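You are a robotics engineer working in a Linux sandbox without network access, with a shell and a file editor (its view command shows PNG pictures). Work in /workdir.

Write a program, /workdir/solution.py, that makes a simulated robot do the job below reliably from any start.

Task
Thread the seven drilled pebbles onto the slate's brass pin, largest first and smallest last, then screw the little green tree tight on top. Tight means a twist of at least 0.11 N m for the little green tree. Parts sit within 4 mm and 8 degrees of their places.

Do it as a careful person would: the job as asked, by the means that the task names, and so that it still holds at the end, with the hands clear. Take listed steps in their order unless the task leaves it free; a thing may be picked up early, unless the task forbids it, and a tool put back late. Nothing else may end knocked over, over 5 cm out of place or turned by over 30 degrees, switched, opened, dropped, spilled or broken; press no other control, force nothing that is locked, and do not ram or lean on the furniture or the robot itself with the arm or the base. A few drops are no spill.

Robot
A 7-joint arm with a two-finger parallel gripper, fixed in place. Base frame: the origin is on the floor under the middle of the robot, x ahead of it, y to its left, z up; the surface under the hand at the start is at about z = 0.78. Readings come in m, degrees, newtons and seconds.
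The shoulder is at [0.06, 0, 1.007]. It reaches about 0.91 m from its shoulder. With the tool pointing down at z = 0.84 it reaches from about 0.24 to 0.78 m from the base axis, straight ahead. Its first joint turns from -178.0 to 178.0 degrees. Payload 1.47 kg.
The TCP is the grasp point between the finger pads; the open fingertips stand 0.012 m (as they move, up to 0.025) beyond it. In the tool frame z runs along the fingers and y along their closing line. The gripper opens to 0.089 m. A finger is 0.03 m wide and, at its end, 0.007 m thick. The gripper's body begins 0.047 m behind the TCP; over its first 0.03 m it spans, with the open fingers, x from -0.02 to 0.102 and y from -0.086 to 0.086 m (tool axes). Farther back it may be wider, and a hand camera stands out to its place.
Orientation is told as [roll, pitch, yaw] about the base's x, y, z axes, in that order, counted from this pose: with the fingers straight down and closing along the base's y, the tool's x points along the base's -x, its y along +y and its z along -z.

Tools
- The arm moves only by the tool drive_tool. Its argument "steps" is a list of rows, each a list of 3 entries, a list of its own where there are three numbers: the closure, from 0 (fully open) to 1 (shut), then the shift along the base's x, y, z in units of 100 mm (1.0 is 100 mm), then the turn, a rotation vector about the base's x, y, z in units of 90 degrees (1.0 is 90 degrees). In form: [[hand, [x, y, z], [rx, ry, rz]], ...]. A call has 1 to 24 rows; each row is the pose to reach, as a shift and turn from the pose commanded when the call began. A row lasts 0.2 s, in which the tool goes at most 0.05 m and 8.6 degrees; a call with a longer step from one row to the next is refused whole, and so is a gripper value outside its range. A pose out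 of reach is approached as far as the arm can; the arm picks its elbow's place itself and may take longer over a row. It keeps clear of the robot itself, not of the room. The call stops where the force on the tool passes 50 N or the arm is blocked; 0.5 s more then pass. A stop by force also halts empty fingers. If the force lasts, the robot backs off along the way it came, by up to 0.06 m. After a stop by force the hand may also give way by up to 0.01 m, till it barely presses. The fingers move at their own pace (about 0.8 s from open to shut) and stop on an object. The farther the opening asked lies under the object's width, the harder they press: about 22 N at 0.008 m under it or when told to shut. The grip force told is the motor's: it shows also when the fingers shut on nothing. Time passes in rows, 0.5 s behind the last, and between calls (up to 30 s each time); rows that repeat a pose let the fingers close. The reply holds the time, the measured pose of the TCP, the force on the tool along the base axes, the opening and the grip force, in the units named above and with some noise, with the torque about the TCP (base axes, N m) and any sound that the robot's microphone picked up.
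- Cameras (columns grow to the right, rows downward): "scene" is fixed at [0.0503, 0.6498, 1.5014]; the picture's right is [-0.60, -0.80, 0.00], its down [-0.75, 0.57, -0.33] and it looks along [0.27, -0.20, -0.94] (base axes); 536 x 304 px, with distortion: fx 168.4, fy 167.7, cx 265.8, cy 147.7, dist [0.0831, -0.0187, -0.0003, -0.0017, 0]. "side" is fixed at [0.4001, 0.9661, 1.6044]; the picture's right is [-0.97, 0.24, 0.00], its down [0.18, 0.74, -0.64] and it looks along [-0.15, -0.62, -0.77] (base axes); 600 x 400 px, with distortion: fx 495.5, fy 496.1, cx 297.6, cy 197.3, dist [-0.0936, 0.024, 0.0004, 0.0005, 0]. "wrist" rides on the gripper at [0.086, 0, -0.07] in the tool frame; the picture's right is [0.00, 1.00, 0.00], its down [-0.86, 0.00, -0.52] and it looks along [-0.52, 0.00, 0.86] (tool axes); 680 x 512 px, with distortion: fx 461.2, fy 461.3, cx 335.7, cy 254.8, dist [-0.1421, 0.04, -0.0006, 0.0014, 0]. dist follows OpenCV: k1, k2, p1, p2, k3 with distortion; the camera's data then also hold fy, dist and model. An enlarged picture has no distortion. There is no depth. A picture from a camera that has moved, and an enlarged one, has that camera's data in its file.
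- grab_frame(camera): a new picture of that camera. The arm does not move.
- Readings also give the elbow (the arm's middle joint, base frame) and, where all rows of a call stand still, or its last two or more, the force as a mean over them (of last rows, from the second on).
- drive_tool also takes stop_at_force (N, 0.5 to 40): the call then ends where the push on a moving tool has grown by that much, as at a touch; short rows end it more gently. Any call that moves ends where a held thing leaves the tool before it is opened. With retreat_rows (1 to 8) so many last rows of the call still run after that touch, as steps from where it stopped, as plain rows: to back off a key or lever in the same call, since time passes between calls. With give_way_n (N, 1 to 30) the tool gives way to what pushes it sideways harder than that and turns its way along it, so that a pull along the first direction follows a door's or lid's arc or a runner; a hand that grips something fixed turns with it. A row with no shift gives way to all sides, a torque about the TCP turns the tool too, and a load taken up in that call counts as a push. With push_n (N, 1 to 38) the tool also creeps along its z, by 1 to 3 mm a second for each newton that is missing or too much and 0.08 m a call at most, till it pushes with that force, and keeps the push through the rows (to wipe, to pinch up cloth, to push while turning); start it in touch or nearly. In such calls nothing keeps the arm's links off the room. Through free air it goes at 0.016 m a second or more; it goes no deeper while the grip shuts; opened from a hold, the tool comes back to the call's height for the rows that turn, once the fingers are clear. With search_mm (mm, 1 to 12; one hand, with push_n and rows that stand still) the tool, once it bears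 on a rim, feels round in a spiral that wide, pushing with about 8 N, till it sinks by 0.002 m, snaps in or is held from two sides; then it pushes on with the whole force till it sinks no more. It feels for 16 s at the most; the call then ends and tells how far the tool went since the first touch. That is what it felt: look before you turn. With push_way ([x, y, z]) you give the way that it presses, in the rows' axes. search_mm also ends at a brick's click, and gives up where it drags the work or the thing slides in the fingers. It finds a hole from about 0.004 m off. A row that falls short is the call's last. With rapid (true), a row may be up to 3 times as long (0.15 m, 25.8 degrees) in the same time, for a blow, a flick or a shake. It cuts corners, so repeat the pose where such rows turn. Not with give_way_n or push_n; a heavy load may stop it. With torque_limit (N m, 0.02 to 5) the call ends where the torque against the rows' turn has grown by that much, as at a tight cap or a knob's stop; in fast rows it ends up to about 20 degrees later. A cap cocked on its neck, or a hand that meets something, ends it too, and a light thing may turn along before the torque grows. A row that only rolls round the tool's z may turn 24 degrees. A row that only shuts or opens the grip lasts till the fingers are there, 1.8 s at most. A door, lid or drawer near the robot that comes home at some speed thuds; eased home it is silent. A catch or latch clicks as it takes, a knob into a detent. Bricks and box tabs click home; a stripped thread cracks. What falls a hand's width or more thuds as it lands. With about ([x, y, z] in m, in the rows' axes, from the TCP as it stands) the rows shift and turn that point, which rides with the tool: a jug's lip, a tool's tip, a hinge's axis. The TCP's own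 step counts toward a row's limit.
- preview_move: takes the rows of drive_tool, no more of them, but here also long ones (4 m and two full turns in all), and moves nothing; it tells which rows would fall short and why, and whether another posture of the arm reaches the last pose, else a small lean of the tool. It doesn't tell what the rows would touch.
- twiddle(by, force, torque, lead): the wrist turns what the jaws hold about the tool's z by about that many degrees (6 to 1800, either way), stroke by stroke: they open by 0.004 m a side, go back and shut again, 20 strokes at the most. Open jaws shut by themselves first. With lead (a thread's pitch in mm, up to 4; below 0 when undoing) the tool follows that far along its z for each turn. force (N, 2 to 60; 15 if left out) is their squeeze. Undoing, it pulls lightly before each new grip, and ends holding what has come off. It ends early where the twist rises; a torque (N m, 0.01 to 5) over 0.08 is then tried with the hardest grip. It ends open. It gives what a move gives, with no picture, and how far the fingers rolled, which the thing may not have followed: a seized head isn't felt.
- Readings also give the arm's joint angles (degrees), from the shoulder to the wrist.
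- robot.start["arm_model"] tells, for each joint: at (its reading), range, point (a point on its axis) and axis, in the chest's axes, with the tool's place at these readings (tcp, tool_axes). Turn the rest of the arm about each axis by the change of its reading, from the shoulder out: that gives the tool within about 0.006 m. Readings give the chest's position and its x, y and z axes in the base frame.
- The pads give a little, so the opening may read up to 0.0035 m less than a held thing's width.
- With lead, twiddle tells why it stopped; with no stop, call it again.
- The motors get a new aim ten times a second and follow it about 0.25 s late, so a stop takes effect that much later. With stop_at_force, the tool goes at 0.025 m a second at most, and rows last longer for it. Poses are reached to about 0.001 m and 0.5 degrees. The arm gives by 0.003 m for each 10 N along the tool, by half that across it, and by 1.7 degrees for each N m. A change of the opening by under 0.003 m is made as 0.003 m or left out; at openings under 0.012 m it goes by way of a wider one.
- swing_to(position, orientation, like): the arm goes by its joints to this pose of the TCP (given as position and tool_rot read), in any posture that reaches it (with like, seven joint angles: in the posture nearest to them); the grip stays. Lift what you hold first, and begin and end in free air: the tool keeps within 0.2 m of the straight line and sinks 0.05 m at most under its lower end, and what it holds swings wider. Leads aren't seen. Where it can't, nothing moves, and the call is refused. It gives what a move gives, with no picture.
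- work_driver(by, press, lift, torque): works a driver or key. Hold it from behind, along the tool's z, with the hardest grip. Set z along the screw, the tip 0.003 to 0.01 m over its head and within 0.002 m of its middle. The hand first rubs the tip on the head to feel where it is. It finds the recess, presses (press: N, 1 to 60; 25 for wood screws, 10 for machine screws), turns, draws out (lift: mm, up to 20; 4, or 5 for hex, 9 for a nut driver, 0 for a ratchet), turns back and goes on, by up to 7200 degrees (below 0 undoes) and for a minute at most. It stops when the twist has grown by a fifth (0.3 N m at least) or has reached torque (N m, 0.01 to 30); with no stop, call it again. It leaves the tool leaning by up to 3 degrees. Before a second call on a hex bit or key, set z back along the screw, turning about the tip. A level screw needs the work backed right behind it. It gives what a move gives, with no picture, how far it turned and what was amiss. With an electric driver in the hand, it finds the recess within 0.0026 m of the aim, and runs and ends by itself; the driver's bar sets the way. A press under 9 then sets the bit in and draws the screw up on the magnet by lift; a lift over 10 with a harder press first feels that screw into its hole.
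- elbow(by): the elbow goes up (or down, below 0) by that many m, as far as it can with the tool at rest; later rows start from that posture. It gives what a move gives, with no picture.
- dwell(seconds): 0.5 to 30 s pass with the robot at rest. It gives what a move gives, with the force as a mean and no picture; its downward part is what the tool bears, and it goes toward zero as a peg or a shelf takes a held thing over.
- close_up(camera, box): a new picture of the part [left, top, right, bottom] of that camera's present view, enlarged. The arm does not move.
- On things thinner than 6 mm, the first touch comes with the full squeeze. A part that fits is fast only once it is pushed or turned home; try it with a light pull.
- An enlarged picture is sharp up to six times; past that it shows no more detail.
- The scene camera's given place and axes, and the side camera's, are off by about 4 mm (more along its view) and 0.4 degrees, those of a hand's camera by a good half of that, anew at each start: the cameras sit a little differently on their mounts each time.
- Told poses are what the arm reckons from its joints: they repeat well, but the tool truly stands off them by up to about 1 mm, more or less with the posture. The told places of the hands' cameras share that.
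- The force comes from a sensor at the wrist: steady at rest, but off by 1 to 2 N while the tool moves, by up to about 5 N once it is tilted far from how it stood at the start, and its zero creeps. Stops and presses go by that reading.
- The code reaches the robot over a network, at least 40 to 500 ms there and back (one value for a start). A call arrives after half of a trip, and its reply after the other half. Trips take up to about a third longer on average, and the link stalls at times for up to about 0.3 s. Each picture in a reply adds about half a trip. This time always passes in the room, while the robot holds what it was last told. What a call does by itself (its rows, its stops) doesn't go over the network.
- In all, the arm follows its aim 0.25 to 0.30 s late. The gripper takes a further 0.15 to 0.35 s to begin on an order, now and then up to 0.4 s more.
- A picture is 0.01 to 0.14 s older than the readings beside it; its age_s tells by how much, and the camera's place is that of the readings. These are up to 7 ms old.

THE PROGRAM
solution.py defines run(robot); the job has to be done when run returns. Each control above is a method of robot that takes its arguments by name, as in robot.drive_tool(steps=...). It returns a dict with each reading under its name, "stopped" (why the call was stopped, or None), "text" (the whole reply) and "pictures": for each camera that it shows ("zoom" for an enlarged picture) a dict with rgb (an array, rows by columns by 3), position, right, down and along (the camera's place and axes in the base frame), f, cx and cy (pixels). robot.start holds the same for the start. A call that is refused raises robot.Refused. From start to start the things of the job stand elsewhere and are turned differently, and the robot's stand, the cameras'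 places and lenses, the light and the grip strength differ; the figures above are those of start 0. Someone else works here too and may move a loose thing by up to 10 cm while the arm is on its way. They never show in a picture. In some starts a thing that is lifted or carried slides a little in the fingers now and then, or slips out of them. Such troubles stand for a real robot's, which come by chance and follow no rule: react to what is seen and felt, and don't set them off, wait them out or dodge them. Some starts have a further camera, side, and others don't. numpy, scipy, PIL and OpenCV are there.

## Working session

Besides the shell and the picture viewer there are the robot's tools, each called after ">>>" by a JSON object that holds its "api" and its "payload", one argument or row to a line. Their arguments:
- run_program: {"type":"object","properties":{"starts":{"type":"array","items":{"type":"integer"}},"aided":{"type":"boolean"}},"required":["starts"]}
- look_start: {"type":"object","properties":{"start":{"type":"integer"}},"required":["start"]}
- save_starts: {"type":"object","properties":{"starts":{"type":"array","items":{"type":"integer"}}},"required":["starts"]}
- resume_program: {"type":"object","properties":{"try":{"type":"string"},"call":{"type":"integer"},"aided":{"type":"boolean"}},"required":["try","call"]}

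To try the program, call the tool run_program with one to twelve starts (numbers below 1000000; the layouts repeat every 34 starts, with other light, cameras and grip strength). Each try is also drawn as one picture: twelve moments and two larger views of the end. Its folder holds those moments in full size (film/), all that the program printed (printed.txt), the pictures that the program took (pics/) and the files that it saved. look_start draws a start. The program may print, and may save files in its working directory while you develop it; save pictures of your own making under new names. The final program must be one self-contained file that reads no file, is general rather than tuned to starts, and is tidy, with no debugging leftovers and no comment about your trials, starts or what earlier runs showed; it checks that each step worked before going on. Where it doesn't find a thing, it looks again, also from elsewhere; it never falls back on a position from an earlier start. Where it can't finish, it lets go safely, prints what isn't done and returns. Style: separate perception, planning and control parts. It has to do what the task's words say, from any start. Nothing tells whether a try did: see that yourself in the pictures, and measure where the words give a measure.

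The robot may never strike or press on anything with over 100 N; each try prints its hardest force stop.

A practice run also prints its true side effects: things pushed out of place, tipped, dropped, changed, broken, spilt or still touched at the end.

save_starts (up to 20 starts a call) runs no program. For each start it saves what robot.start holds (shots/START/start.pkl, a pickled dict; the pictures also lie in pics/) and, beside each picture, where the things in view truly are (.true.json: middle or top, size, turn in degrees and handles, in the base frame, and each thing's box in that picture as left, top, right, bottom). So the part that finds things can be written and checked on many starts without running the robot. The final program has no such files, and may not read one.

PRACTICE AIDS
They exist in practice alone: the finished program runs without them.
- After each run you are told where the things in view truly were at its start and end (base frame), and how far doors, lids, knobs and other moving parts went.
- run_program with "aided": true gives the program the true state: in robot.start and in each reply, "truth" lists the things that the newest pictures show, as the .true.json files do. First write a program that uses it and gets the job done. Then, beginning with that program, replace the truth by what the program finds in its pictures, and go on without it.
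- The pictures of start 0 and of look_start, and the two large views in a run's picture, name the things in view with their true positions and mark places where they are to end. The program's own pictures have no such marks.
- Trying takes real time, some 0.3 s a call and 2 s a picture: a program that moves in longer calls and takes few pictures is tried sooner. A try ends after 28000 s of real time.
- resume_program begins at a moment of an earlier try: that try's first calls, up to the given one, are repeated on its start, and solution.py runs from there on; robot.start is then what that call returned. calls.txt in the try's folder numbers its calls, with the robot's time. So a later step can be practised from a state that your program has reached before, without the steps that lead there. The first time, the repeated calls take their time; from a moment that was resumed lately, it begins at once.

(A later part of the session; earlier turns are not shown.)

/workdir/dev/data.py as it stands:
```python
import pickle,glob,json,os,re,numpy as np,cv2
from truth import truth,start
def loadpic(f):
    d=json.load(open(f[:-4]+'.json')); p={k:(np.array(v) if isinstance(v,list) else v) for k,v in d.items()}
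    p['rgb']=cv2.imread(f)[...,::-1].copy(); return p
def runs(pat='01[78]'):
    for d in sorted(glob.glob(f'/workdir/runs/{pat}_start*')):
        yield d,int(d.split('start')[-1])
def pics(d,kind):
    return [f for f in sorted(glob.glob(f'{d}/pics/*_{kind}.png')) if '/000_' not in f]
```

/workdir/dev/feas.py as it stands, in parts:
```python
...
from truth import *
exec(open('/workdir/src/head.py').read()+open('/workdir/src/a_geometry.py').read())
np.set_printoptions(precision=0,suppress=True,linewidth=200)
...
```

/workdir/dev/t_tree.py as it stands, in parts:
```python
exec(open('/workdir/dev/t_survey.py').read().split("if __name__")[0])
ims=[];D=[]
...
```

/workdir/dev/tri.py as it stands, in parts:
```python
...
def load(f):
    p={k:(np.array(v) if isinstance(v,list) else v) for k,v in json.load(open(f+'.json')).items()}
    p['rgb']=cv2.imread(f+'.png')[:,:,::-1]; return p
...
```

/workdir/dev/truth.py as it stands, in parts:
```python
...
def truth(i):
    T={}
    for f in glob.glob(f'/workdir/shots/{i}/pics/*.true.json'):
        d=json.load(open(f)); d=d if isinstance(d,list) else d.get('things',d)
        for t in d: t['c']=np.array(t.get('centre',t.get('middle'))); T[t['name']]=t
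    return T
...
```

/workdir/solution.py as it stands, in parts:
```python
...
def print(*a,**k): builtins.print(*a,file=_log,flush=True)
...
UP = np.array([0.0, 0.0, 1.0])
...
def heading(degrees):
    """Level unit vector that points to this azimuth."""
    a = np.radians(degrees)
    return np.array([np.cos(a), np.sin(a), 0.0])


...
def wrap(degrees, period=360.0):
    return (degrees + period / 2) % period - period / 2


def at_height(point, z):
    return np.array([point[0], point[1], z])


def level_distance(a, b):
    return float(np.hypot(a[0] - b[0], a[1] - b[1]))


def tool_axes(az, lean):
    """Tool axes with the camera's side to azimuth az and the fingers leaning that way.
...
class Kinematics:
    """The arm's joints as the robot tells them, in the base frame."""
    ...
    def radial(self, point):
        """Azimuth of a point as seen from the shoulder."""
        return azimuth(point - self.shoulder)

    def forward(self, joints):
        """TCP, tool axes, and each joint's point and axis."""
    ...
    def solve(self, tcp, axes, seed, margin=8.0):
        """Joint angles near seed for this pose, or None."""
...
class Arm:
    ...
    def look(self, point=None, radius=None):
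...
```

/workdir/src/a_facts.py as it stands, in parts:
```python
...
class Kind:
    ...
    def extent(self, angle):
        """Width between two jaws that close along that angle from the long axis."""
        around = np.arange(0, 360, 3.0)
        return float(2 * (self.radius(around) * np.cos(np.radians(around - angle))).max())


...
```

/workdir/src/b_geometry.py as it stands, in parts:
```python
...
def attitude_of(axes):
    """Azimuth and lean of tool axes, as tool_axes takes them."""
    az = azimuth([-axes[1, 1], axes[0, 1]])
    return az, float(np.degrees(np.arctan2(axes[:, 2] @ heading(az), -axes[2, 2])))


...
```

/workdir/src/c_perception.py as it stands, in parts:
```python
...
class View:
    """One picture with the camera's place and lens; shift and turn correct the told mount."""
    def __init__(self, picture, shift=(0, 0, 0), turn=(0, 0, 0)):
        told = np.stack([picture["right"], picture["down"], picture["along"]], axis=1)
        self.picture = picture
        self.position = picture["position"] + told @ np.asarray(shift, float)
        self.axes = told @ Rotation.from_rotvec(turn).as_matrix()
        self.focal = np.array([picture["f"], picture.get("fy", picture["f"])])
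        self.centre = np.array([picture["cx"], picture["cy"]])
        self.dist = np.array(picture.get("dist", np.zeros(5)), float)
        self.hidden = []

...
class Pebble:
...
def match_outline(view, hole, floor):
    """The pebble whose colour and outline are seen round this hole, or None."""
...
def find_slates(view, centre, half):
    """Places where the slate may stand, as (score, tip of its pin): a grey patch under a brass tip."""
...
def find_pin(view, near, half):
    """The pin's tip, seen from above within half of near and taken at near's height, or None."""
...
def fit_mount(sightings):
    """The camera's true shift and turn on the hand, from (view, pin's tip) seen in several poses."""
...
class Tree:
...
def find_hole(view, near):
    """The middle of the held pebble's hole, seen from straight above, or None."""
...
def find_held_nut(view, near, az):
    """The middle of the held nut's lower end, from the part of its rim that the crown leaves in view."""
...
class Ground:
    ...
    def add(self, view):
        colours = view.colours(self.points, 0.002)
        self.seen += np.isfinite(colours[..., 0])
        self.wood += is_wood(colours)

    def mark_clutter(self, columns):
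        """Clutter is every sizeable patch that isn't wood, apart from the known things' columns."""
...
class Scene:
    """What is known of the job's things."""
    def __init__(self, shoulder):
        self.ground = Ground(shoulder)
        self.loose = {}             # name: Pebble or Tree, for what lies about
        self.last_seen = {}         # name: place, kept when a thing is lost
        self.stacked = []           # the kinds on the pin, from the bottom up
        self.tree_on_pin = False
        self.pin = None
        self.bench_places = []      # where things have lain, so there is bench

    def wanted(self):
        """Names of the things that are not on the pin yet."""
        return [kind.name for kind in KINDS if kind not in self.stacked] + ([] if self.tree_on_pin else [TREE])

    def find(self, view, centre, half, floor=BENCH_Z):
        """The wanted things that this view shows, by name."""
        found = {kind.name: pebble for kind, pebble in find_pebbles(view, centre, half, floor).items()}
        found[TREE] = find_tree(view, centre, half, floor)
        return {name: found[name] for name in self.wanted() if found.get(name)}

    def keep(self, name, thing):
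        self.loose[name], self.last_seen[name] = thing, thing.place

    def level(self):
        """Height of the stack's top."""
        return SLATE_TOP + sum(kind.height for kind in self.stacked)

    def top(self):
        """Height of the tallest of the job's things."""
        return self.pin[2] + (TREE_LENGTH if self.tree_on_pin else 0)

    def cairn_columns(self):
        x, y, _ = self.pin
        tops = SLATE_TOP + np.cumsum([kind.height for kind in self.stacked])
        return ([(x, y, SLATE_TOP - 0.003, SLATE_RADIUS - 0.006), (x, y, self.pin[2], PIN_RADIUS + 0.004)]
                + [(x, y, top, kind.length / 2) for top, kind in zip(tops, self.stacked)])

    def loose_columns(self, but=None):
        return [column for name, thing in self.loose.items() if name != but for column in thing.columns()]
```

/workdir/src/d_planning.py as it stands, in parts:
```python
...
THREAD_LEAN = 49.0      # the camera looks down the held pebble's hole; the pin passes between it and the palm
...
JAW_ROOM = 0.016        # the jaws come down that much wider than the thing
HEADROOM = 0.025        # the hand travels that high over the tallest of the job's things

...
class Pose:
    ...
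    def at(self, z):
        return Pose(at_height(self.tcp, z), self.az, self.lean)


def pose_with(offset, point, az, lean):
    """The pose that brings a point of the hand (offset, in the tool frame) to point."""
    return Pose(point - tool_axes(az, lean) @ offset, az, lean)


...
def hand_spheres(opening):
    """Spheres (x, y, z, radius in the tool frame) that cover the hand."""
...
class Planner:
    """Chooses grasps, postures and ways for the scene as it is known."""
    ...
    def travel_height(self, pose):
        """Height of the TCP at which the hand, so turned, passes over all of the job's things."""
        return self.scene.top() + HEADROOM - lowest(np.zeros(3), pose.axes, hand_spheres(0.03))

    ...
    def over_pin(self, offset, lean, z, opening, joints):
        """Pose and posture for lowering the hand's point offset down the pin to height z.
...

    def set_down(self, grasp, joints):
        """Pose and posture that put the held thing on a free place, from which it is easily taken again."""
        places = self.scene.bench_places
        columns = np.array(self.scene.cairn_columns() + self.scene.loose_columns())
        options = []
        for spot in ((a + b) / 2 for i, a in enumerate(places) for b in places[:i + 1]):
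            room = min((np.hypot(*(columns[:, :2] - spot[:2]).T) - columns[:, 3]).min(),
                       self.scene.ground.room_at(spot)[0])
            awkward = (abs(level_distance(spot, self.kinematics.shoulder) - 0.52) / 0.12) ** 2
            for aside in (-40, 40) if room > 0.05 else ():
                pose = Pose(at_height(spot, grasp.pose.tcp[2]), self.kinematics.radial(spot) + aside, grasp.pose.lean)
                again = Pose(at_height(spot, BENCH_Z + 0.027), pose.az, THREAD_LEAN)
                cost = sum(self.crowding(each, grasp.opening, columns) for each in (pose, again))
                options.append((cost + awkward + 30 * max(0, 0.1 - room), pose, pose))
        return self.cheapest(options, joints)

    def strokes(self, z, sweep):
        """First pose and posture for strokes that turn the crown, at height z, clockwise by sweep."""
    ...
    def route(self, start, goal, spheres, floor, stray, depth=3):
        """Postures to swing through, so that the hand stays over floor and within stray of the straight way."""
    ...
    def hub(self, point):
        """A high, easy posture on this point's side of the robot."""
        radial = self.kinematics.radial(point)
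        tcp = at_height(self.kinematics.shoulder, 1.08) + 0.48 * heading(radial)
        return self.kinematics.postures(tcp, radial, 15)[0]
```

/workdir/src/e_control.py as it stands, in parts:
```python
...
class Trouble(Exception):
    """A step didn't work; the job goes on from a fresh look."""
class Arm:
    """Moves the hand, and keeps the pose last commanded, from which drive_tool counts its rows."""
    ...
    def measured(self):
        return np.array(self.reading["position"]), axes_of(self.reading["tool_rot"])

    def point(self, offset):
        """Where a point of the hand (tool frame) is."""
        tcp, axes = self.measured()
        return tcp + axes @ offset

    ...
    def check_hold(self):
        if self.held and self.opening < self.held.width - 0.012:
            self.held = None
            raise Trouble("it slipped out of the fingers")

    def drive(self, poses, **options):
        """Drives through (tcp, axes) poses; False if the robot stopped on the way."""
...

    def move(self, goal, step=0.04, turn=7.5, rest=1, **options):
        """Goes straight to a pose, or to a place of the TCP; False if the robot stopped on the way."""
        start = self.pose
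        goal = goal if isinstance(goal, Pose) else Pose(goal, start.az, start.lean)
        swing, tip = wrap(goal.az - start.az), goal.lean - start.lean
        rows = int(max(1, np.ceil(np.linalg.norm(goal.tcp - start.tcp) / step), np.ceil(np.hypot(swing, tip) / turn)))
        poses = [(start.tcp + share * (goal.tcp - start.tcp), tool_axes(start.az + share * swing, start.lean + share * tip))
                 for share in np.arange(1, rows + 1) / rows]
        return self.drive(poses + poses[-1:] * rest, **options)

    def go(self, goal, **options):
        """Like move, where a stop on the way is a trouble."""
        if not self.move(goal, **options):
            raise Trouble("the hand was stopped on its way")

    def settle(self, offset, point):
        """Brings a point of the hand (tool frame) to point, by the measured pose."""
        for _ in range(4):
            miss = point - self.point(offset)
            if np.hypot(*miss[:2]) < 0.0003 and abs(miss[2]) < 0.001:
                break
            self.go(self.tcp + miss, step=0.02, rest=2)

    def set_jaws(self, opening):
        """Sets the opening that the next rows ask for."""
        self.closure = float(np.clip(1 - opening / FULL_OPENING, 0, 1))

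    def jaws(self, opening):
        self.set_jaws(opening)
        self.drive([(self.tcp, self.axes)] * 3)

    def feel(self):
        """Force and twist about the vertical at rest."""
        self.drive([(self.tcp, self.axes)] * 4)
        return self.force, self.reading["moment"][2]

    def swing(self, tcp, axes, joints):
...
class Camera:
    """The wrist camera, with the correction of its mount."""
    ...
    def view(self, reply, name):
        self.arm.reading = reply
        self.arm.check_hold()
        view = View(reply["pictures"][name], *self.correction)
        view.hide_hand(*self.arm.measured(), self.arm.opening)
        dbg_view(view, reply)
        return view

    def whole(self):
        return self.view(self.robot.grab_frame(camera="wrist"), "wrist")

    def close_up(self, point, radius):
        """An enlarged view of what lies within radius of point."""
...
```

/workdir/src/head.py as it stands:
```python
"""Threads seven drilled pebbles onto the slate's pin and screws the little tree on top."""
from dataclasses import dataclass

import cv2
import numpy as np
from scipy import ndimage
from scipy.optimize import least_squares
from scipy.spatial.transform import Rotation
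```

```bash
cd /workdir && python3 - <<'EOF'
s=open('src/e_control.py').read()
a=s.index('    def move(self, goal'); b=s.index('    def go(self, goal')
s=s[:a]+'''    def move(self, goal, step=0.04, turn=7.5, rest=1, **options):
        """Goes straight to a pose, or to a place of the TCP; False if the robot stopped on the way."""
        tcp, axes = (goal.tcp, goal.axes) if isinstance(goal, Pose) else (goal, self.axes)
        rotation = Rotation.from_matrix(axes @ self.axes.T).as_rotvec()
        rows = int(np.ceil(max(1, np.linalg.norm(tcp - self.tcp) / step, np.degrees(np.linalg.norm(rotation)) / turn)))
        poses = [(self.tcp + share * (tcp - self.tcp), Rotation.from_rotvec(share * rotation).as_matrix() @ self.axes)
                 for share in np.arange(1, rows + 1) / rows]
        return self.drive(poses + poses[-1:] * rest, **options)

'''+s[b:]
open('src/e_control.py','w').write(s)
s=open('src/d_planning.py').read()
s=s.replace("HEADROOM = 0.025 ","HEADROOM = 0.028 ")
s=s.replace('''    def set_down(self''','''    def sighting(self, pose, mount, past):
        """Pose, shifted so that the camera sees the pin's tip right behind the point past (tool frame)."""
        eye, ray = pose.tcp + pose.axes @ mount, pose.axes @ (past - mount)
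        seen = eye + ray * (self.scene.pin[2] - eye[2]) / ray[2]
        return Pose(pose.tcp + self.scene.pin - seen, pose.az, pose.lean)

    def set_down(self''')
open('src/d_planning.py','w').write(s)
s=open('src/c_perception.py').read()
s=s.replace("        self.pin = None\n","        self.pin = np.array([np.nan, np.nan, PIN_TOP])\n")
open('src/c_perception.py','w').write(s)
EOF
cat > src/f_job.py <<'EOF'


# ---------------------------------------------------------------- the job

LOOK_DOWN = 31.2        # at this lean the wrist camera looks straight down
SURE = 0.24             # things found with a lower score are looked for further
STROKE = 96.0
TIGHT = 0.17            # N m, with a margin over what is asked


class GiveUp(Exception):
    """The job can't be finished."""


class Job:
    def __init__(self, robot):
        self.robot = robot
        self.kinematics = Kinematics(robot.start)
        self.arm = Arm(robot)
        self.camera = Camera(robot, self.arm)
        self.scene = Scene(self.kinematics.shoulder)
        self.planner = Planner(self.kinematics, self.scene)
        self.tight = False

    def do(self):
        self.persist(self.survey)
        self.persist(self.calibrate)
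        for kind in KINDS:
            self.persist(self.thread, kind)
        self.persist(self.seat_tree)
        self.persist(self.screw_tree)
        self.rise(0.05)

    def persist(self, step, *arguments):
        for _ in range(12):
            try:
                dbg('==', step.__name__, *[a.name for a in arguments])
                self.free_hand()
                return step(*arguments)
            except Trouble as trouble:
                dbg('!! trouble:', trouble)
                reason = trouble
        raise GiveUp(reason)

    # -------- getting about

    def rise(self, extra=0.0):
        """Straight up to travelling height."""
        goal = at_height(self.arm.tcp, self.planner.travel_height(self.arm.pose) + extra)
        if self.arm.tcp[2] < goal[2] - 0.003 and not self.arm.move(goal, step=0.03):
            posture = self.kinematics.solve(goal, self.arm.axes, self.arm.joints, margin=2.0)
            try:
                self.arm.swing(goal, self.arm.axes, self.arm.joints if posture is None else posture)
            except self.robot.Refused:
                raise Trouble("the hand can't rise") from None

    def travel(self, pose, posture):
        """Over all things to a pose in free air, by way of easy postures if need be."""
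        self.rise()
        exact = self.kinematics.solve(pose.tcp, pose.axes, posture)
        posture = posture if exact is None else exact
        for hubs in ([], [self.arm.tcp], [pose.tcp], [self.arm.tcp, pose.tcp]):
            if all(self.swing_through(self.planner.hub(point)) for point in hubs) and self.swing_through(posture, pose):
                return
        raise Trouble("the arm found no way")

    def swing_through(self, posture, pose=None):
        way = self.planner.route(self.arm.joints, posture, hand_spheres(self.arm.opening),
                                 self.scene.top() + 0.018, 0.04 if self.arm.held else 0.12)
        try:
            for joints in way or []:
                last = pose is not None and joints is way[-1]
                self.arm.swing(*((pose.tcp, pose.axes) if last else self.kinematics.forward(joints)[:2]), joints)
        except self.robot.Refused as refusal:
            dbg('!! refused', refusal)
            return False
        dbg('!! no route') if way is None else None
        return way is not None

    def aim_camera(self, place, aside=0.0, lean=LOOK_DOWN):
        """Brings the camera to a place, the hand turned aside from the arm; False if that is out of reach."""
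        pose = pose_with(self.camera.mount, place, self.kinematics.radial(place) + aside, lean)
        postures = self.kinematics.postures(pose.tcp, pose.az, pose.lean)
        if postures:
            self.travel(pose, postures[0])
        return bool(postures)

    # -------- looking

    def overviews(self, focus):
        """Views from above, in a fan round the robot; each next pair lies nearest to the azimuth focus()."""
        first = focus()
        columns = [first + 30 * k for k in range(-5, 7)]
        while columns:
            column = min(columns, key=lambda az: abs(wrap(az - focus())))
            columns.remove(column)
            for radius in sorted((0.48, 0.72), key=lambda r: abs(r - level_distance(self.arm.tcp, self.kinematics.shoulder))):
                if self.aim_camera(at_height(self.kinematics.shoulder, 1.2) + radius * heading(column)):
                    yield self.camera.whole()

    def note_things(self, view, centre, half):
        """Keeps what a view shows of things that are lost or were seen less well."""
        for name, thing in self.scene.find(view, centre, half).items():
            if name not in self.scene.loose or thing.score > self.scene.loose[name].score:
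                self.scene.keep(name, thing)
                dbg_thing(name, thing)

    def survey(self):
        """Finds the slate, the pebbles and the tree, and maps the clutter round them."""
        scene, start, slate = self.scene, self.kinematics.radial(self.arm.tcp), (0.0, None)

        def focus():
            sure = [thing.place for thing in scene.loose.values() if thing.score > SURE]
            return self.kinematics.radial(np.mean(sure, axis=0)) if sure else start

        for count, view in enumerate(self.overviews(focus), 1):
            scene.ground.add(view)
            self.note_things(view, view.position, 0.38)
            slate = max([slate] + find_slates(view, view.position, 0.38), key=lambda found: found[0])
            least = SURE if count < 8 else 0
            found = all(name in scene.loose and scene.loose[name].score > least for name in scene.wanted())
            if found and slate[0] > (1.1 if count < 8 else 0.8) and count % 2 == 0 and count >= 4:
                break
        if slate[1] is None:
            raise GiveUp("the slate is nowhere to be seen")
        scene.pin = slate[1]
        dbg('   slate', slate)
        scene.bench_places = [thing.place for thing in scene.loose.values() if thing.score > SURE]
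        scene.ground.mark_clutter(scene.cairn_columns() + scene.loose_columns())

    def calibrate(self):
        """Measures how the camera sits on the hand, and the pin's place, from looks at the pin's tip."""
        scene, sightings = self.scene, []
        for aside, lean, height, offset in ((0, LOOK_DOWN, 0.25, 0.06), (45, 20, 0.16, 0), (45, 49, 0.17, 0.04),
                                            (45, 49, 0.17, -0.04), (-45, 49, 0.17, 0), (-45, 20, 0.19, -0.05)):
            place = scene.pin + height * UP + offset * heading(self.kinematics.radial(scene.pin) + aside + 90)
            if self.aim_camera(place, aside, lean):
                half = 0.012 if sightings else 0.02
                view = self.camera.close_up(scene.pin, half + 0.005)
                tip = find_pin(view, scene.pin, half)
                if tip is not None:
                    sightings.append((view, tip))
                    scene.pin = tip
        if len(sightings) < 4:
            self.find_slate()
            raise Trouble("the pin wasn't seen well enough")
        *self.camera.correction, scene.pin = fit_mount(sightings)
        dbg('   pin', scene.pin)

    def find_slate(self):
        """Looks for the slate again, first where it stood."""
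        raise GiveUp("slate lost")

    def search(self, name):
        """Looks for a lost thing, first from above where it was last."""
        scene = self.scene
        near = scene.last_seen.get(name, scene.pin)
        if self.aim_camera(at_height(near, 1.2)):
            self.note_things(self.camera.whole(), near, 0.3)
        if name not in scene.loose:
            for view in self.overviews(lambda: self.kinematics.radial(near)):
                self.note_things(view, view.position, 0.38)
                if name in scene.loose:
                    return
            raise GiveUp(f"the {name} one is nowhere to be seen")

    def look_again(self, name, radius):
        """Updates a thing's place from a close look."""
        known = self.scene.loose.pop(name)
        view = self.camera.close_up(known.place, radius)
        thing = self.scene.find(view, known.place, radius, known.floor).get(name)
        if thing is None:
            raise Trouble("it isn't where it was")
        self.scene.keep(name, thing)
        dbg_thing(name, thing)

    def sight_pin(self):
        """Updates the pin's place from a close look."""
        tip = find_pin(self.camera.close_up(self.scene.pin, 0.012), self.scene.pin, 0.006)
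        if tip is None:
            raise Trouble("the pin isn't where it was")
        dbg('   pin moved', (tip - self.scene.pin) * 1000)
        self.scene.pin = tip

    # -------- taking and putting down

    def plan_grasp(self, name):
        grasp = self.planner.grasp(name, self.arm.joints)
        if grasp is None:
            self.scene.loose.pop(name)
            raise Trouble("there is no way to take it")
        dbg('   grasp', grasp.pose.tcp, 'aside %.0f lean %.0f width %.4f' % (wrap(grasp.pose.az - self.kinematics.radial(grasp.pose.tcp)), grasp.pose.lean, grasp.width), np.round(grasp.joints))
        return grasp

    def replan_grasp(self, name, before):
        """The grasp after a close look; it must still be the one that the hand stands ready for."""
        self.look_again(name, 0.075)
        grasp = self.plan_grasp(name)
        if (grasp.pose.lean != before.pose.lean or abs(wrap(grasp.pose.az - before.pose.az)) > 25
                or level_distance(grasp.pose.tcp, before.pose.tcp) > 0.02):
            raise Trouble("it lies otherwise than thought")
        return grasp

    def take(self, name):
        """Grips a loose thing so that it can go onto the pin, if need be after moving it to a handier place."""
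        arm = self.arm
        if name not in self.scene.loose:
            self.search(name)
        grasp = self.plan_grasp(name)
        self.travel(grasp.pose.at(self.planner.travel_height(grasp.pose)), grasp.joints)
        grasp = self.replan_grasp(name, grasp)
        arm.set_jaws(grasp.opening)
        arm.go(grasp.pose.at(self.planner.travel_height(grasp.pose)))
        arm.go(grasp.pose.tcp + 0.06 * UP, step=0.005, stop_at_force=6)
        grasp = self.replan_grasp(name, grasp)
        arm.go(grasp.pose.at(grasp.pose.tcp[2] + 0.05), step=0.01)
        arm.go(grasp.pose, step=0.005, stop_at_force=6)
        arm.settle(np.zeros(3), grasp.pose.tcp)
        arm.jaws(grasp.width - 0.009)
        if abs(arm.opening - grasp.width) > 0.005:
            arm.jaws(grasp.opening)
            raise Trouble("the jaws didn't close on it")
        arm.held = grasp
        arm.set_jaws(0.0)
        thing = self.scene.loose.pop(name)
        if not grasp.fits_pin:
            raise Trouble("it has to be taken anew at a handier place")
        return thing

    def free_hand(self):
        """Puts down what the hand holds, on a free place."""
        arm, grasp = self.arm, self.arm.held
        if grasp:
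            self.rise()
            pose, posture = self.planner.set_down(grasp, arm.joints)
            self.travel(pose.at(self.planner.travel_height(pose)), posture)
            arm.move(pose.tcp + 0.03 * UP)
            arm.move(pose.tcp - 0.001 * UP, step=0.003, stop_at_force=4)
            self.let_go()
            for name in self.scene.wanted()[:1]:
                self.scene.last_seen[name] = pose.tcp

    def let_go(self, opening=None):
        grasp, self.arm.held = self.arm.held, None
        self.arm.jaws(opening or grasp.opening)

    # -------- onto the pin

    def carry_to_pin(self, bottom, lean, landing, past):
        """Carries the held thing beside the pin and measures the pin there.

        bottom is the thing's underside and past a point next to it, both in the tool frame.
        """
        self.rise()
        pose, posture = self.planner.over_pin(bottom, lean, landing, self.arm.held.opening, self.arm.joints)
        if pose is None:
            raise Trouble("the pin is out of reach")
        self.travel(self.planner.sighting(pose.at(self.planner.travel_height(pose)), self.camera.mount, past), posture)
        self.sight_pin()

    def slide_down(self, bottom, landing):
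        """Lowers the held thing, easing off where it rubs sideways; gives the height at which it stops."""
        arm, stalls = self.arm, 0
        free_force, _ = arm.feel()
        for _ in range(40):
            before = arm.point(bottom)[2]
            entering = before > self.scene.pin[2] - 0.022
            drop = min(0.008 if entering else 0.035, before - landing + 0.005)
            stopped = not arm.move(arm.tcp - drop * UP, step=0.002 if entering else 0.005, rest=2, stop_at_force=3.5)
            height, push = arm.point(bottom)[2], arm.force - free_force
            dbg('   slide depth %.1f to land %.1f' % (1000 * (self.scene.pin[2] - height), 1000 * (height - landing)), push)
            stalls = stalls + 1 if stopped and before - height < 0.001 else 0
            if stalls == 3 or height < landing + (0.002 if stopped else -0.003):
                break
            sideways = np.hypot(*push[:2])
            if sideways > 0.9:
                arm.go(arm.tcp + 0.0005 * at_height(push, 0) / sideways)
        return height

    def thread(self, kind):
        arm, scene = self.arm, self.scene
        pebble = self.take(kind.name)
        hole = arm.offset(pebble.hole) * [1, 0, 1]
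        down, ahead = -arm.axes.T @ UP, arm.axes.T @ heading(arm.pose.az)
        front = kind.extent(arm.pose.az - pebble.yaw) / 2
        landing, depth = scene.level(), (kind.height - 0.001) * down
        self.carry_to_pin(hole + depth, THREAD_LEAN, landing, hole + depth / 2 + (front + 0.012) * ahead)
        seen = find_hole(self.camera.close_up(arm.point(hole), 0.03), arm.point(hole))
        if seen is None:
            raise Trouble("the held pebble's hole isn't to be seen")
        bottom = arm.offset(seen) + depth
        arm.go(arm.tcp + at_height(scene.pin - arm.point(bottom), 0))
        arm.settle(bottom, scene.pin + 0.013 * UP)
        self.camera.close_up(arm.point(bottom - depth), 0.008)
        height = self.slide_down(bottom, landing)
        if not landing - 0.005 < height < landing + 0.012:
            raise Trouble("the pebble didn't go down the pin")
        self.let_go()
        self.rise()
        view = self.camera.close_up(at_height(scene.pin, landing), 0.055)
        dbg('   on the stack', match_outline(view, at_height(scene.pin, landing + 0.016), landing))
        self.sight_pin()
        scene.stacked.append(kind)

    def seat_tree(self):
        arm, scene = self.arm, self.scene
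        tree = self.take(TREE)
        base = arm.offset(tree.along(-NUT_LENGTH / 2)) * [1, 0, 1]
        lean = arm.pose.lean + 90 - TREE_SLOPE
        back = -tool_axes(0, lean).T @ heading(0)
        landing = scene.pin[2] - NUT_ENTRY
        self.carry_to_pin(base, lean, landing, base + (NUT_RADIUS + 0.007) * back)
        find_held_nut(self.camera.close_up(arm.point(base), 0.025), arm.point(base), arm.pose.az)
        way = heading(arm.pose.az)
        for along in (0, 0.0015, -0.0015, 0.003, -0.003):
            arm.go(arm.tcp + at_height(scene.pin + along * way - arm.point(base), 0))
            arm.settle(base, scene.pin + along * way + 0.01 * UP)
            if self.slide_down(base, landing) < landing + 0.003:
                break
            arm.go(arm.tcp + 0.01 * UP)
        else:
            raise Trouble("the nut didn't go onto the pin")
        self.let_go(0.06)
        scene.tree_on_pin = True
        arm.go(arm.tcp - 0.06 * way, step=0.02)

    def screw_tree(self):
        arm, scene = self.arm, self.scene
        pose, posture = self.planner.strokes(scene.pin[2] - NUT_ENTRY + NUT_LENGTH / 2 + CROWN_AT, STROKE)
        if pose is None:
            raise GiveUp("the tree's crown is out of reach")
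        loose = 2 * CROWN_RADIUS + 0.012
        arm.jaws(0.07)
        self.travel(pose.at(self.planner.travel_height(pose)), posture)
        self.camera.close_up(pose.tcp, 0.04)
        arm.go(pose, step=0.005, stop_at_force=4)
        arm.settle(np.zeros(3), pose.tcp)
        for stroke in range(24):
            free_force, free_twist = arm.feel()
            arm.jaws(0.0)
            if abs(arm.opening - 2 * CROWN_RADIUS) > 0.006:
                raise Trouble("the jaws didn't close on the crown")
            end = Pose(arm.tcp - 0.0004 * UP, pose.az - STROKE, pose.lean)
            if not arm.move(end, turn=4.1, rest=0, torque_limit=0.09):
                dbg(arm.reading['text'])
                for _ in range(10):
                    twist = np.mean([arm.feel()[1] for _ in range(3)]) - free_twist
                    dbg('   twist %.3f az %.1f' % (twist, attitude_of(arm.measured()[1])[0]))
                    if twist > TIGHT:
                        self.tight = True
                        break
                    arm.move(Pose(arm.tcp, arm.pose.az - 2, pose.lean), turn=0.5)
            arm.jaws(loose)
            if self.tight:
                return
            arm.go(Pose(arm.tcp + 0.00013 * UP, pose.az, pose.lean))
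        raise GiveUp("the tree doesn't come tight")


def run(robot):
    job = Job(robot)
    try:
        job.do()
        print("Done: the pebbles are on the pin and the tree is tight.")
    except GiveUp as reason:
        print(f"Not done: {job.scene.wanted()} ({reason})")
    dbg_end(job)
EOF
cat > dev/quiet.py <<'EOF'

import builtins, pickle
_log = open('log.txt', 'w'); _views = []; _truth = {}
np.set_printoptions(precision=4, suppress=True, linewidth=200)
def dbg(*a): builtins.print(*a, file=_log, flush=True)
def dbg_move(tag, o, extra=''):
    dbg(tag, o['t'], o['position'], o['tool_rot'], 'F', o['wrist_force'], 'M', o['moment'], 'op', o['opening'], 'q', [round(q) for q in o['joint angles']], extra if len(extra) else '', (o['stopped'] or '')[:70], 'OUT' if 'out of reach' in o['text'] else '')
def dbg_view(view, o):
    import sys
    f = sys._getframe(3)
    for t in o.get('truth') or []: _truth[t['name']] = t
    _views.append(dict(tag=f.f_code.co_name, line=f.f_lineno, position=view.position, axes=view.axes, hidden=view.hidden, told=view.picture['position'], tcp=o['position'], rot=o['tool_rot'], opening=o['opening'], truth=o.get('truth'), t=o['t']))
    dbg('view', len(_views) - 1, f.f_code.co_name, o['t'])
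    pickle.dump(_views, open('views.pkl', 'wb'))
def dbg_thing(name, thing):
    t = _truth.get('little green tree' if name == 'tree' else name + ' drilled pebble')
    err = '' if t is None else 'err %s yaw %.0f tilt %s z %s' % (np.round((thing.place - t['centre'])[:2] * 1000, 1), wrap(thing.yaw - t['yaw'], 180), t['tilt'], t['centre'][2])
    dbg('   seen', name, thing.place, 'yaw %.0f score %.2f' % (thing.yaw, thing.score), err)
def dbg_end(job): dbg('END', job.scene.wanted(), job.tight, job.arm.reading['t'])
EOF
cat > dev/build.sh <<'EOF'
#!/bin/bash
cd /workdir
if [ "$1" = final ]; then cat src/head.py src/[a-z]_*.py | grep -v -E '^\s*dbg(_[a-z]+)?\(' > solution.py
else cat src/head.py dev/quiet.py src/[a-z]_*.py > solution.py; fi
python3 -m py_compile solution.py && wc -l solution.py
EOF
chmod +x dev/build.sh; dev/build.sh
cat > dev/lib.py <<'EOF'
import sys,glob; sys.path.insert(0,'/workdir/dev')
from data import *
VERBOSE=False
def dbg(*a):
    if VERBOSE: print(*a)
dbg_move=dbg_view=dbg_thing=dbg_end=lambda *a:None
for f in ['/workdir/src/head.py']+sorted(glob.glob('/workdir/src/[a-z]_*.py')): exec(compile(open(f).read(),f,'exec'))
np.set_printoptions(precision=3,suppress=True,linewidth=200)
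def tile(ims,cols,out='/workdir/dev/a.jpg'):
    h=max(i.shape[0] for i in ims); w=max(i.shape[1] for i in ims); rows=-(-len(ims)//cols)
    M=np.zeros((rows*h,cols*w,3),np.uint8)
    for n,i in enumerate(ims):
        i=np.nan_to_num(i).clip(0,255).astype(np.uint8)
        if i.ndim==2: i=np.dstack([i]*3)
        M[n//cols*h:n//cols*h+i.shape[0],n%cols*w:n%cols*w+i.shape[1]]=i
    cv2.imwrite(out,M[...,::-1],[1,92])
def views(d):
    "the recorded views of a run, as (record, View)"
    R=pickle.load(open(d+'/views.pkl','rb')); F=sorted(f for f in glob.glob(d+'/pics/*.png') if '/000_' not in f); out=[]; i=0
    for r in R:
        while i<len(F) and np.abs(np.array(json.load(open(F[i][:-4]+'.json'))['position'])-r['told']).max()>2e-4: i+=1
        if i==len(F): break
        r['file']=F[i]; i+=1; out.append(r)
    return out
def view_of(r):
    v=View(loadpic(r['file'])); v.position,v.axes,v.hidden=r['position'],r['axes'],r['hidden']; return v
def label(im,t):
    im=np.ascontiguousarray(np.nan_to_num(im).clip(0,255).astype(np.uint8)); cv2.putText(im,t,(3,14),0,0.45,(255,255,0),1); return im
EOF
cat > dev/t_plan.py <<'EOF'
exec(open('/workdir/dev/lib.py').read())
import time
def scene_of(i):
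    s=start(i); T=truth(i); K=Kinematics(s); S=Scene(K.shoulder); S.pin=at_height(T['slate cairn base']['c'],PIN_TOP)
    for k in KINDS:
        t=T[k.name+' drilled pebble']; S.keep(k.name,Pebble(k,at_height(t['c'],BENCH_Z+k.height-0.001),t['yaw'],1))
    t=T['little green tree']; y=t['yaw']+180; S.keep(TREE,Tree(at_height(t['c']-0.027*heading(y),BENCH_Z+NUT_RADIUS+0.001),y,1))
    S.bench_places=[t.place for t in S.loose.values()]
    return s,K,S
if __name__=='__main__':
  for i in range(34):
    s,K,S=scene_of(i); P=Planner(K,S); q=np.array(s['joint angles']); out=[]; t0=time.time()
    for name,kind in [(k.name,k) for k in KINDS]+[(TREE,None)]:
        g=P.grasp(name,q); th=S.loose.pop(name)
        if g is None: out.append(name+':NONE'); continue
        txt='%s:%d/%d%s'%(name[:3],wrap(g.pose.az-K.radial(g.pose.tcp)),g.pose.lean,'L' if kind and g.width>kind.width+0.005 else '')
        if not g.fits_pin:
            p,qq=P.set_down(g,g.joints); txt+='FETCH' if p else 'NOSPOT'
        p,q=P.over_pin(np.array([-0.015,0,0.02]),49 if kind else g.pose.lean+80,S.level(),g.opening,g.joints)
        w=P.route(g.joints,q,hand_spheres(0.04),S.top()+0.018,0.04)
        txt+='>%d(%s)'%(wrap(p.az-K.radial(S.pin)),w and len(w)); out.append(txt)
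        if kind: S.stacked.append(kind)
    S.tree_on_pin=True; p,q=P.strokes(0.987,96)
    print(i,*out,'screw',p and p.lean,'%.1fs'%(time.time()-t0))
EOF
python3 -W ignore dev/t_plan.py
```

```text
1358 solution.py
0 gre:103/49>65(1) red:76/49>65(1) whi:68/49>65(1) gre:55/49>65(1) bla:85/49L>65(1) yel:-25/49>65(3) blu:6/49>65(3) tre:-112/-10>-65(2) screw 0 1.1s
1 gre:127/49>65(2) red:104/49>65(1) whi:-25/49>65(3) gre:19/49>65(1) bla:101/49>65(1) yel:-24/49>50(2) blu:-12/49L>65(4) tre:-55/0>35(4) screw 0 1.3s
2 gre:19/49>-65(2) red:17/49>-65(3) whi:-32/49>-65(1) gre:-44/49>-65(1) bla:37/49L>65(1) yel:-15/49>65(2) blu:74/49>65(1) tre:-60/-10>-65(2) screw 0 1.5s
3 gre:34/49>65(1) red:-1/49>65(2) whi:14/49>65(2) gre:-17/49>-65(4) bla:-36/49>-50(1) yel:70/49>65(1) blu:0/49>-50(2) tre:-168/-20>-65(2) screw 24 1.7s
4 gre:44/49>65(1) red:-25/49>65(3) whi:58/49>65(1) gre:88/49>65(1) bla:121/49>65(1) yel:76/49>65(1) blu:-21/49>-65(2) tre:-3/0>-65(3) screw 0 1.0s
5 gre:-41/49>-65(1) red:79/49>65(1) whi:82/49>65(1) gre:-71/49>-65(1) bla:4/49L>65(3) yel:90/49>65(1) blu:79/49>65(1) tre:80/-10>65(2) screw 0 1.4s
6 gre:100/49>65(1) red:50/49>65(1) whi:-41/49>-65(1) gre:-8/49>-65(2) bla:0/49L>65(3) yel:40/49>50(1) blu:-83/49>-65(1) tre:-114/-10>-65(2) screw 12 1.6s
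7 gre:-22/49>65(2) red:1/49>65(3) whi:-15/49>65(2) gre:-6/49>65(2) bla:36/0FETCH>65(1) yel:92/49>65(1) blu:-79/49>-65(1) tre:-151/-10>-65(3) screw 0 1.4s
8 gre:-39/49>-65(1) red:-47/49>-65(1) whi:14/49L>65(2) gre:-4/49>-65(3) bla:-106/49>-65(1) yel:25/49>-50(3) blu:69/49>65(1) tre:67/-10>65(2) screw 24 1.6s
9 gre:47/49>65(2) red:22/49>65(1) whi:-84/49>-65(1) gre:-81/49>-65(1) bla:76/49>65(1) yel:-41/49>50(4) blu:134/49>65(2) tre:-150/-10>-65(2) screw 24 1.5s
10 gre:-11/49>65(3) red:4/49>65(3) whi:-66/49>-65(1) gre:-3/49>-65(2) bla:12/49>-50(2) yel:-67/49>-65(1) blu:63/49>65(1) tre:103/-20>65(2) screw 12 1.5s
11 gre:-29/49>-65(1) red:0/49>-65(3) whi:-132/49>-65(2) gre:-83/49>-65(1) bla:51/49>65(1) yel:79/49>65(1) blu:106/49L>65(1) tre:-51/-10>-65(2) screw 0 1.3s
12 gre:2/49>-65(2) red:-75/49>-65(1) whi:-76/49>-65(1) gre:-136/49>-65(2) bla:-126/49>-65(2) yel:4/49>-65(3) blu:-1/49>65(2) tre:-13/-10>-65(2) screw 12 1.4s
13 gre:81/49>65(1) red:-111/49>-65(1) whi:-46/49>-65(1) gre:0/49>65(3) bla:-72/49>-65(1) yel:64/49>65(1) blu:-60/49>-65(1) tre:116/-10>65(2) screw 0 1.2s
14 gre:-126/49>-65(2) red:-64/49>-65(1) whi:2/49>65(3) gre:80/49>65(1) bla:-100/49>-65(1) yel:102/49>65(1) blu:-45/49>-65(1) tre:79/-10>65(2) screw 0 1.1s
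15 gre:18/49>-65(3) red:-19/49>65(2) whi:-64/49>-65(1) gre:23/49L>-65(3) bla:-16/49L>-65(2) yel:66/49>65(1) blu:90/49>65(1) tre:139/-20>65(2) screw 0 1.5s
16 gre:125/49>65(1) red:-16/49>65(3) whi:83/49>65(1) gre:-23/49>65(3) bla:9/49>65(2) yel:32/49>50(1) blu:-44/49>-65(1) tre:-167/-10>-65(2) screw 12 1.4s
17 gre:-38/49>-65(1) red:-44/49>-65(1) whi:-18/49>-65(1) gre:-18/0FETCH>-65(2) bla:-106/49>-65(1) yel:10/49>-65(2) blu:-76/49>-65(1) tre:-2/0>-65(2) screw 0 1.2s
18 gre:-11/49>65(2) red:2/49>-65(2) whi:60/49>65(1) gre:53/49>65(1) bla:133/49>65(1) yel:144/49>65(2) blu:18/49>65(1) tre:48/-10>65(3) screw 0 1.3s
19 gre:133/49>65(1) red:-140/49>-65(2) whi:-102/49>-65(1) gre:10/49>-65(2) bla:3/49>-65(3) yel:-84/49L>-65(2) blu:49/49L>65(1) tre:71/-10>65(2) screw 0 1.3s
20 gre:71/49>65(1) red:-24/49>-65(2) whi:-26/49>-65(1) gre:62/49>65(1) bla:91/49>65(1) yel:-51/49>-65(1) blu:-19/49>-65(2) tre:-163/-10>-65(2) screw 0 1.3s
21 gre:122/49>65(1) red:-83/49L>-65(1) whi:160/49>65(2) gre:45/49>65(1) bla:-26/49>65(2) yel:92/49>65(2) blu:52/49>65(2) tre:20/-10>-65(2) screw 0 1.3s
22 gre:33/49>65(1) red:113/49>65(2) whi:32/49>65(1) gre:85/49L>65(1) bla:118/49>65(1) yel:-55/49L>-65(1) blu:-77/49>-65(1) tre:-159/-10>-65(2) screw 0 1.1s
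23 gre:-12/49>65(3) red:-14/49>65(3) whi:69/49>65(1) gre:-45/49>-65(1) bla:16/49>65(2) yel:-2/49>-65(2) blu:33/49>35(1) tre:19/0>65(3) screw 12 1.5s
24 gre:-73/49>-65(1) red:10/49L>65(2) whi:-30/49>-65(1) gre:-11/49>50(2) bla:15/49>-50(2) yel:-107/49>-65(1) blu:-28/49>-50(1) tre:135/-10>65(2) screw 24 1.6s
25 gre:70/49>65(1) red:70/49>65(1) whi:96/49>65(1) gre:43/49>65(1) bla:-42/49>-65(1) yel:-84/49>-65(1) blu:-57/49>-65(1) tre:4/35FETCH>65(4) screw 0 1.7s
26 gre:43/49>65(1) red:63/49>65(1) whi:-4/49>-65(2) gre:-19/49>-50(1) bla:-28/49>-50(1) yel:6/49>-50(2) blu:-58/49>-65(1) tre:158/-10>65(2) screw 24 1.5s
27 gre:-1/49>65(3) red:-111/49>-65(2) whi:19/49>-65(3) gre:-64/49>-65(1) bla:-139/49>-65(2) yel:-46/49>-65(1) blu:-54/49>-65(1) tre:105/-10>65(2) screw 0 1.2s
28 gre:-27/49>65(2) red:-65/49>-65(1) whi:59/49>65(1) gre:-36/49>-65(1) bla:-23/49>-65(1) yel:-62/49>-65(1) blu:29/49>-65(3) tre:-124/-10>-65(2) screw 0 1.4s
29 gre:-4/49>65(2) red:77/49>65(1) whi:-21/49>65(2) gre:84/49>65(1) bla:28/49>65(1) yel:-45/49>-65(1) blu:24/49>65(1) tre:-16/-10>65(2) screw 0 1.6s
30 gre:-69/49>-65(1) red:-66/49>-65(1) whi:-46/49L>-65(1) gre:1/49>65(3) bla:-70/49>-65(1) yel:81/49>65(1) blu:29/49>65(1) tre:-98/-10>-65(3) screw 0 1.7s
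31 gre:-19/49>65(3) red:84/49L>65(1) whi:-33/49>65(3) gre:0/49>65(3) bla:72/49>65(1) yel:48/49>65(1) blu:-101/49>-65(1) tre:-64/-10>-65(3) screw 0 1.3s
32 gre:-22/49>65(2) red:-94/49L>-65(1) whi:20/49>-65(3) gre:-53/49>-65(1) bla:27/49>-65(3) yel:-102/49>-65(1) blu:-60/49>-65(1) tre:-103/-10>-65(3) screw 0 1.3s
33 gre:78/49>65(1) red:-12/49>-65(2) whi:77/49>65(1) gre:40/49>65(1) bla:53/49>65(1) yel:-61/49>-65(1) blu:64/49>65(1) tre:-153/-10>-65(2) screw 24 1.7s
```

>>> {"api": "run_program", "payload": {
  "starts": [0,11],
  "aided": true
}}

```text
start 0: the program crashed; ended at 4 s after 2 calls; force stops 0; side effects: none; picture: runs/019_start0/film.png
truly, at the start (base frame, m): slate cairn base middle [0.343, 0.536, 0.857], turned -32.0 degrees; grey drilled pebble middle [0.439, 0.32, 0.789], turned 143.0 degrees; red drilled pebble middle [0.204, 0.445, 0.789], turned -32.0 degrees; white drilled pebble middle [0.05, 0.635, 0.789], turned 159.0 degrees; green drilled pebble middle [0.482, 0.444, 0.788], turned -79.0 degrees; black drilled pebble middle [0.562, 0.309, 0.788], turned 27.0 degrees; yellow drilled pebble middle [0.176, 0.53, 0.788], turned 52.0 degrees; blue drilled pebble middle [0.176, 0.623, 0.788], turned -94.0 degrees; little green tree middle [0.335, 0.29, 0.799], turned 116.0 degrees; tree pendant in its resin mould middle [0.672, 0.396, 0.786], turned -45.0 degrees; pliers middle [0.663, 0.498, 0.788], turned 45.0 degrees
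truly, at the end (base frame, m): slate cairn base middle [0.343, 0.536, 0.857], turned -32.0 degrees; grey drilled pebble middle [0.439, 0.32, 0.789], turned 143.0 degrees; red drilled pebble middle [0.204, 0.445, 0.789], turned -32.0 degrees; white drilled pebble middle [0.05, 0.635, 0.789], turned 159.0 degrees; green drilled pebble middle [0.482, 0.444, 0.788], turned -79.0 degrees; black drilled pebble middle [0.562, 0.309, 0.788], turned 27.0 degrees; yellow drilled pebble middle [0.176, 0.53, 0.788], turned 52.0 degrees; blue drilled pebble middle [0.176, 0.623, 0.788], turned -94.0 degrees; little green tree middle [0.335, 0.29, 0.799], turned 116.0 degrees; tree pendant in its resin mould middle [0.672, 0.396, 0.786], turned -45.0 degrees
Traceback (most recent call last):
  File "solution.py", line 1354, in run
    job.do()
    ~~~~~~^^
  File "solution.py", line 1017, in do
    self.persist(self.survey)
    ~~~~~~~~~~~~^^^^^^^^^^^^^
  File "solution.py", line 1030, in persist
    return step(*arguments)
  File "solution.py", line 1107, in survey
    for count, view in enumerate(self.overviews(focus), 1):
                       ~~~~~~~~~^^^^^^^^^^^^^^^^^^^^^^^^^^
  File "solution.py", line 1090, in overviews
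    yield self.camera.whole()
          ~~~~~~~~~~~~~~~~~^^
  File "solution.py", line 979, in whole
    return self.view(self.robot.grab_frame(camera="wrist"), "wrist")
           ~~~~~~~~~^^^^^^^^^^^^^^^^^^^^^^^^^^^^^^^^^^^^^^^^^^^^^^^^
  File "solution.py", line 974, in view
    view.hide_hand(*self.arm.measured(), self.arm.opening)
                    ~~~~~~~~~~~~~~~~~^^
  File "solution.py", line 858, in measured
    return np.array(self.reading["position"]), axes_of(self.reading["tool_rot"])
                    ~~~~~~~~~~~~^^^^^^^^^^^^
KeyError: 'position'

start 11: the program crashed; ended at 4 s after 2 calls; force stops 0; side effects: none; picture: runs/019_start11/film.png
truly, at the start (base frame, m): slate cairn base middle [0.381, 0.365, 0.857], turned 128.0 degrees; grey drilled pebble middle [0.476, 0.497, 0.789], turned -159.0 degrees; red drilled pebble middle [0.106, 0.61, 0.789], turned 77.0 degrees; white drilled pebble middle [0.197, 0.5, 0.789], turned -65.0 degrees; green drilled pebble middle [0.598, 0.151, 0.788], turned -67.0 degrees; black drilled pebble middle [0.596, 0.312, 0.788], turned 81.0 degrees; yellow drilled pebble middle [0.258, 0.566, 0.788], turned 150.0 degrees; blue drilled pebble middle [0.364, 0.506, 0.788], turned 75.0 degrees; little green tree middle [0.44, 0.181, 0.799], turned 156.0 degrees; coiler crank middle [0.49, 0.578, 0.899], turned to 0.0 degrees (shut 0.0, open 360.0)
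truly, at the end (base frame, m): slate cairn base middle [0.381, 0.365, 0.857], turned 128.0 degrees; grey drilled pebble middle [0.476, 0.497, 0.789], turned -159.0 degrees; red drilled pebble middle [0.106, 0.61, 0.789], turned 77.0 degrees; white drilled pebble middle [0.197, 0.5, 0.789], turned -65.0 degrees; green drilled pebble middle [0.598, 0.151, 0.788], turned -67.0 degrees; black drilled pebble middle [0.596, 0.312, 0.788], turned 81.0 degrees; yellow drilled pebble middle [0.258, 0.566, 0.788], turned 150.0 degrees; blue drilled pebble middle [0.364, 0.506, 0.788], turned 75.0 degrees; little green tree middle [0.44, 0.181, 0.799], turned 156.0 degrees; coiler crank middle [0.49, 0.578, 0.899], turned to 0.0 degrees (shut 0.0, open 360.0)
truly, parts that move: coiler crank turns from 0 (shut) to 360 (open) degrees: 0 at the start, 0 to 0 on the way, 0 at the end
Traceback (most recent call last):
  File "solution.py", line 1354, in run
    job.do()
    ~~~~~~^^
  File "solution.py", line 1017, in do
    self.persist(self.survey)
    ~~~~~~~~~~~~^^^^^^^^^^^^^
  File "solution.py", line 1030, in persist
    return step(*arguments)
  File "solution.py", line 1107, in survey
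    for count, view in enumerate(self.overviews(focus), 1):
                       ~~~~~~~~~^^^^^^^^^^^^^^^^^^^^^^^^^^
  File "solution.py", line 1090, in overviews
    yield self.camera.whole()
          ~~~~~~~~~~~~~~~~~^^
  File "solution.py", line 979, in whole
    return self.view(self.robot.grab_frame(camera="wrist"), "wrist")
           ~~~~~~~~~^^^^^^^^^^^^^^^^^^^^^^^^^^^^^^^^^^^^^^^^^^^^^^^^
  File "solution.py", line 974, in view
    view.hide_hand(*self.arm.measured(), self.arm.opening)
                    ~~~~~~~~~~~~~~~~~^^
  File "solution.py", line 858, in measured
    return np.array(self.reading["position"]), axes_of(self.reading["tool_rot"])
                    ~~~~~~~~~~~~^^^^^^^^^^^^
KeyError: 'position'
```

```bash
cd /workdir && python3 - <<'EOF'
s=open('src/e_control.py').read()
s=s.replace("        self.arm.reading = reply\n        self.arm.check_hold()\n","").replace("dbg_view(view, reply)","dbg_view(view, dict(self.arm.reading, truth=reply.get('truth'), keys=list(reply)), (View(view.picture).position - self.arm.point(self.mount)) * 1000)")
open('src/e_control.py','w').write(s)
s=open('dev/quiet.py').read()
s=s.replace("def dbg_view(view, o):","def dbg_view(view, o, drift):").replace("f.f_code.co_name, o['t'])","f.f_code.co_name, o['t'], 'drift', np.round(drift, 1), o['keys'] if len(_views) == 1 else '')")
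open('dev/quiet.py','w').write(s)
EOF
dev/build.sh
```

```text
1356 solution.py
```

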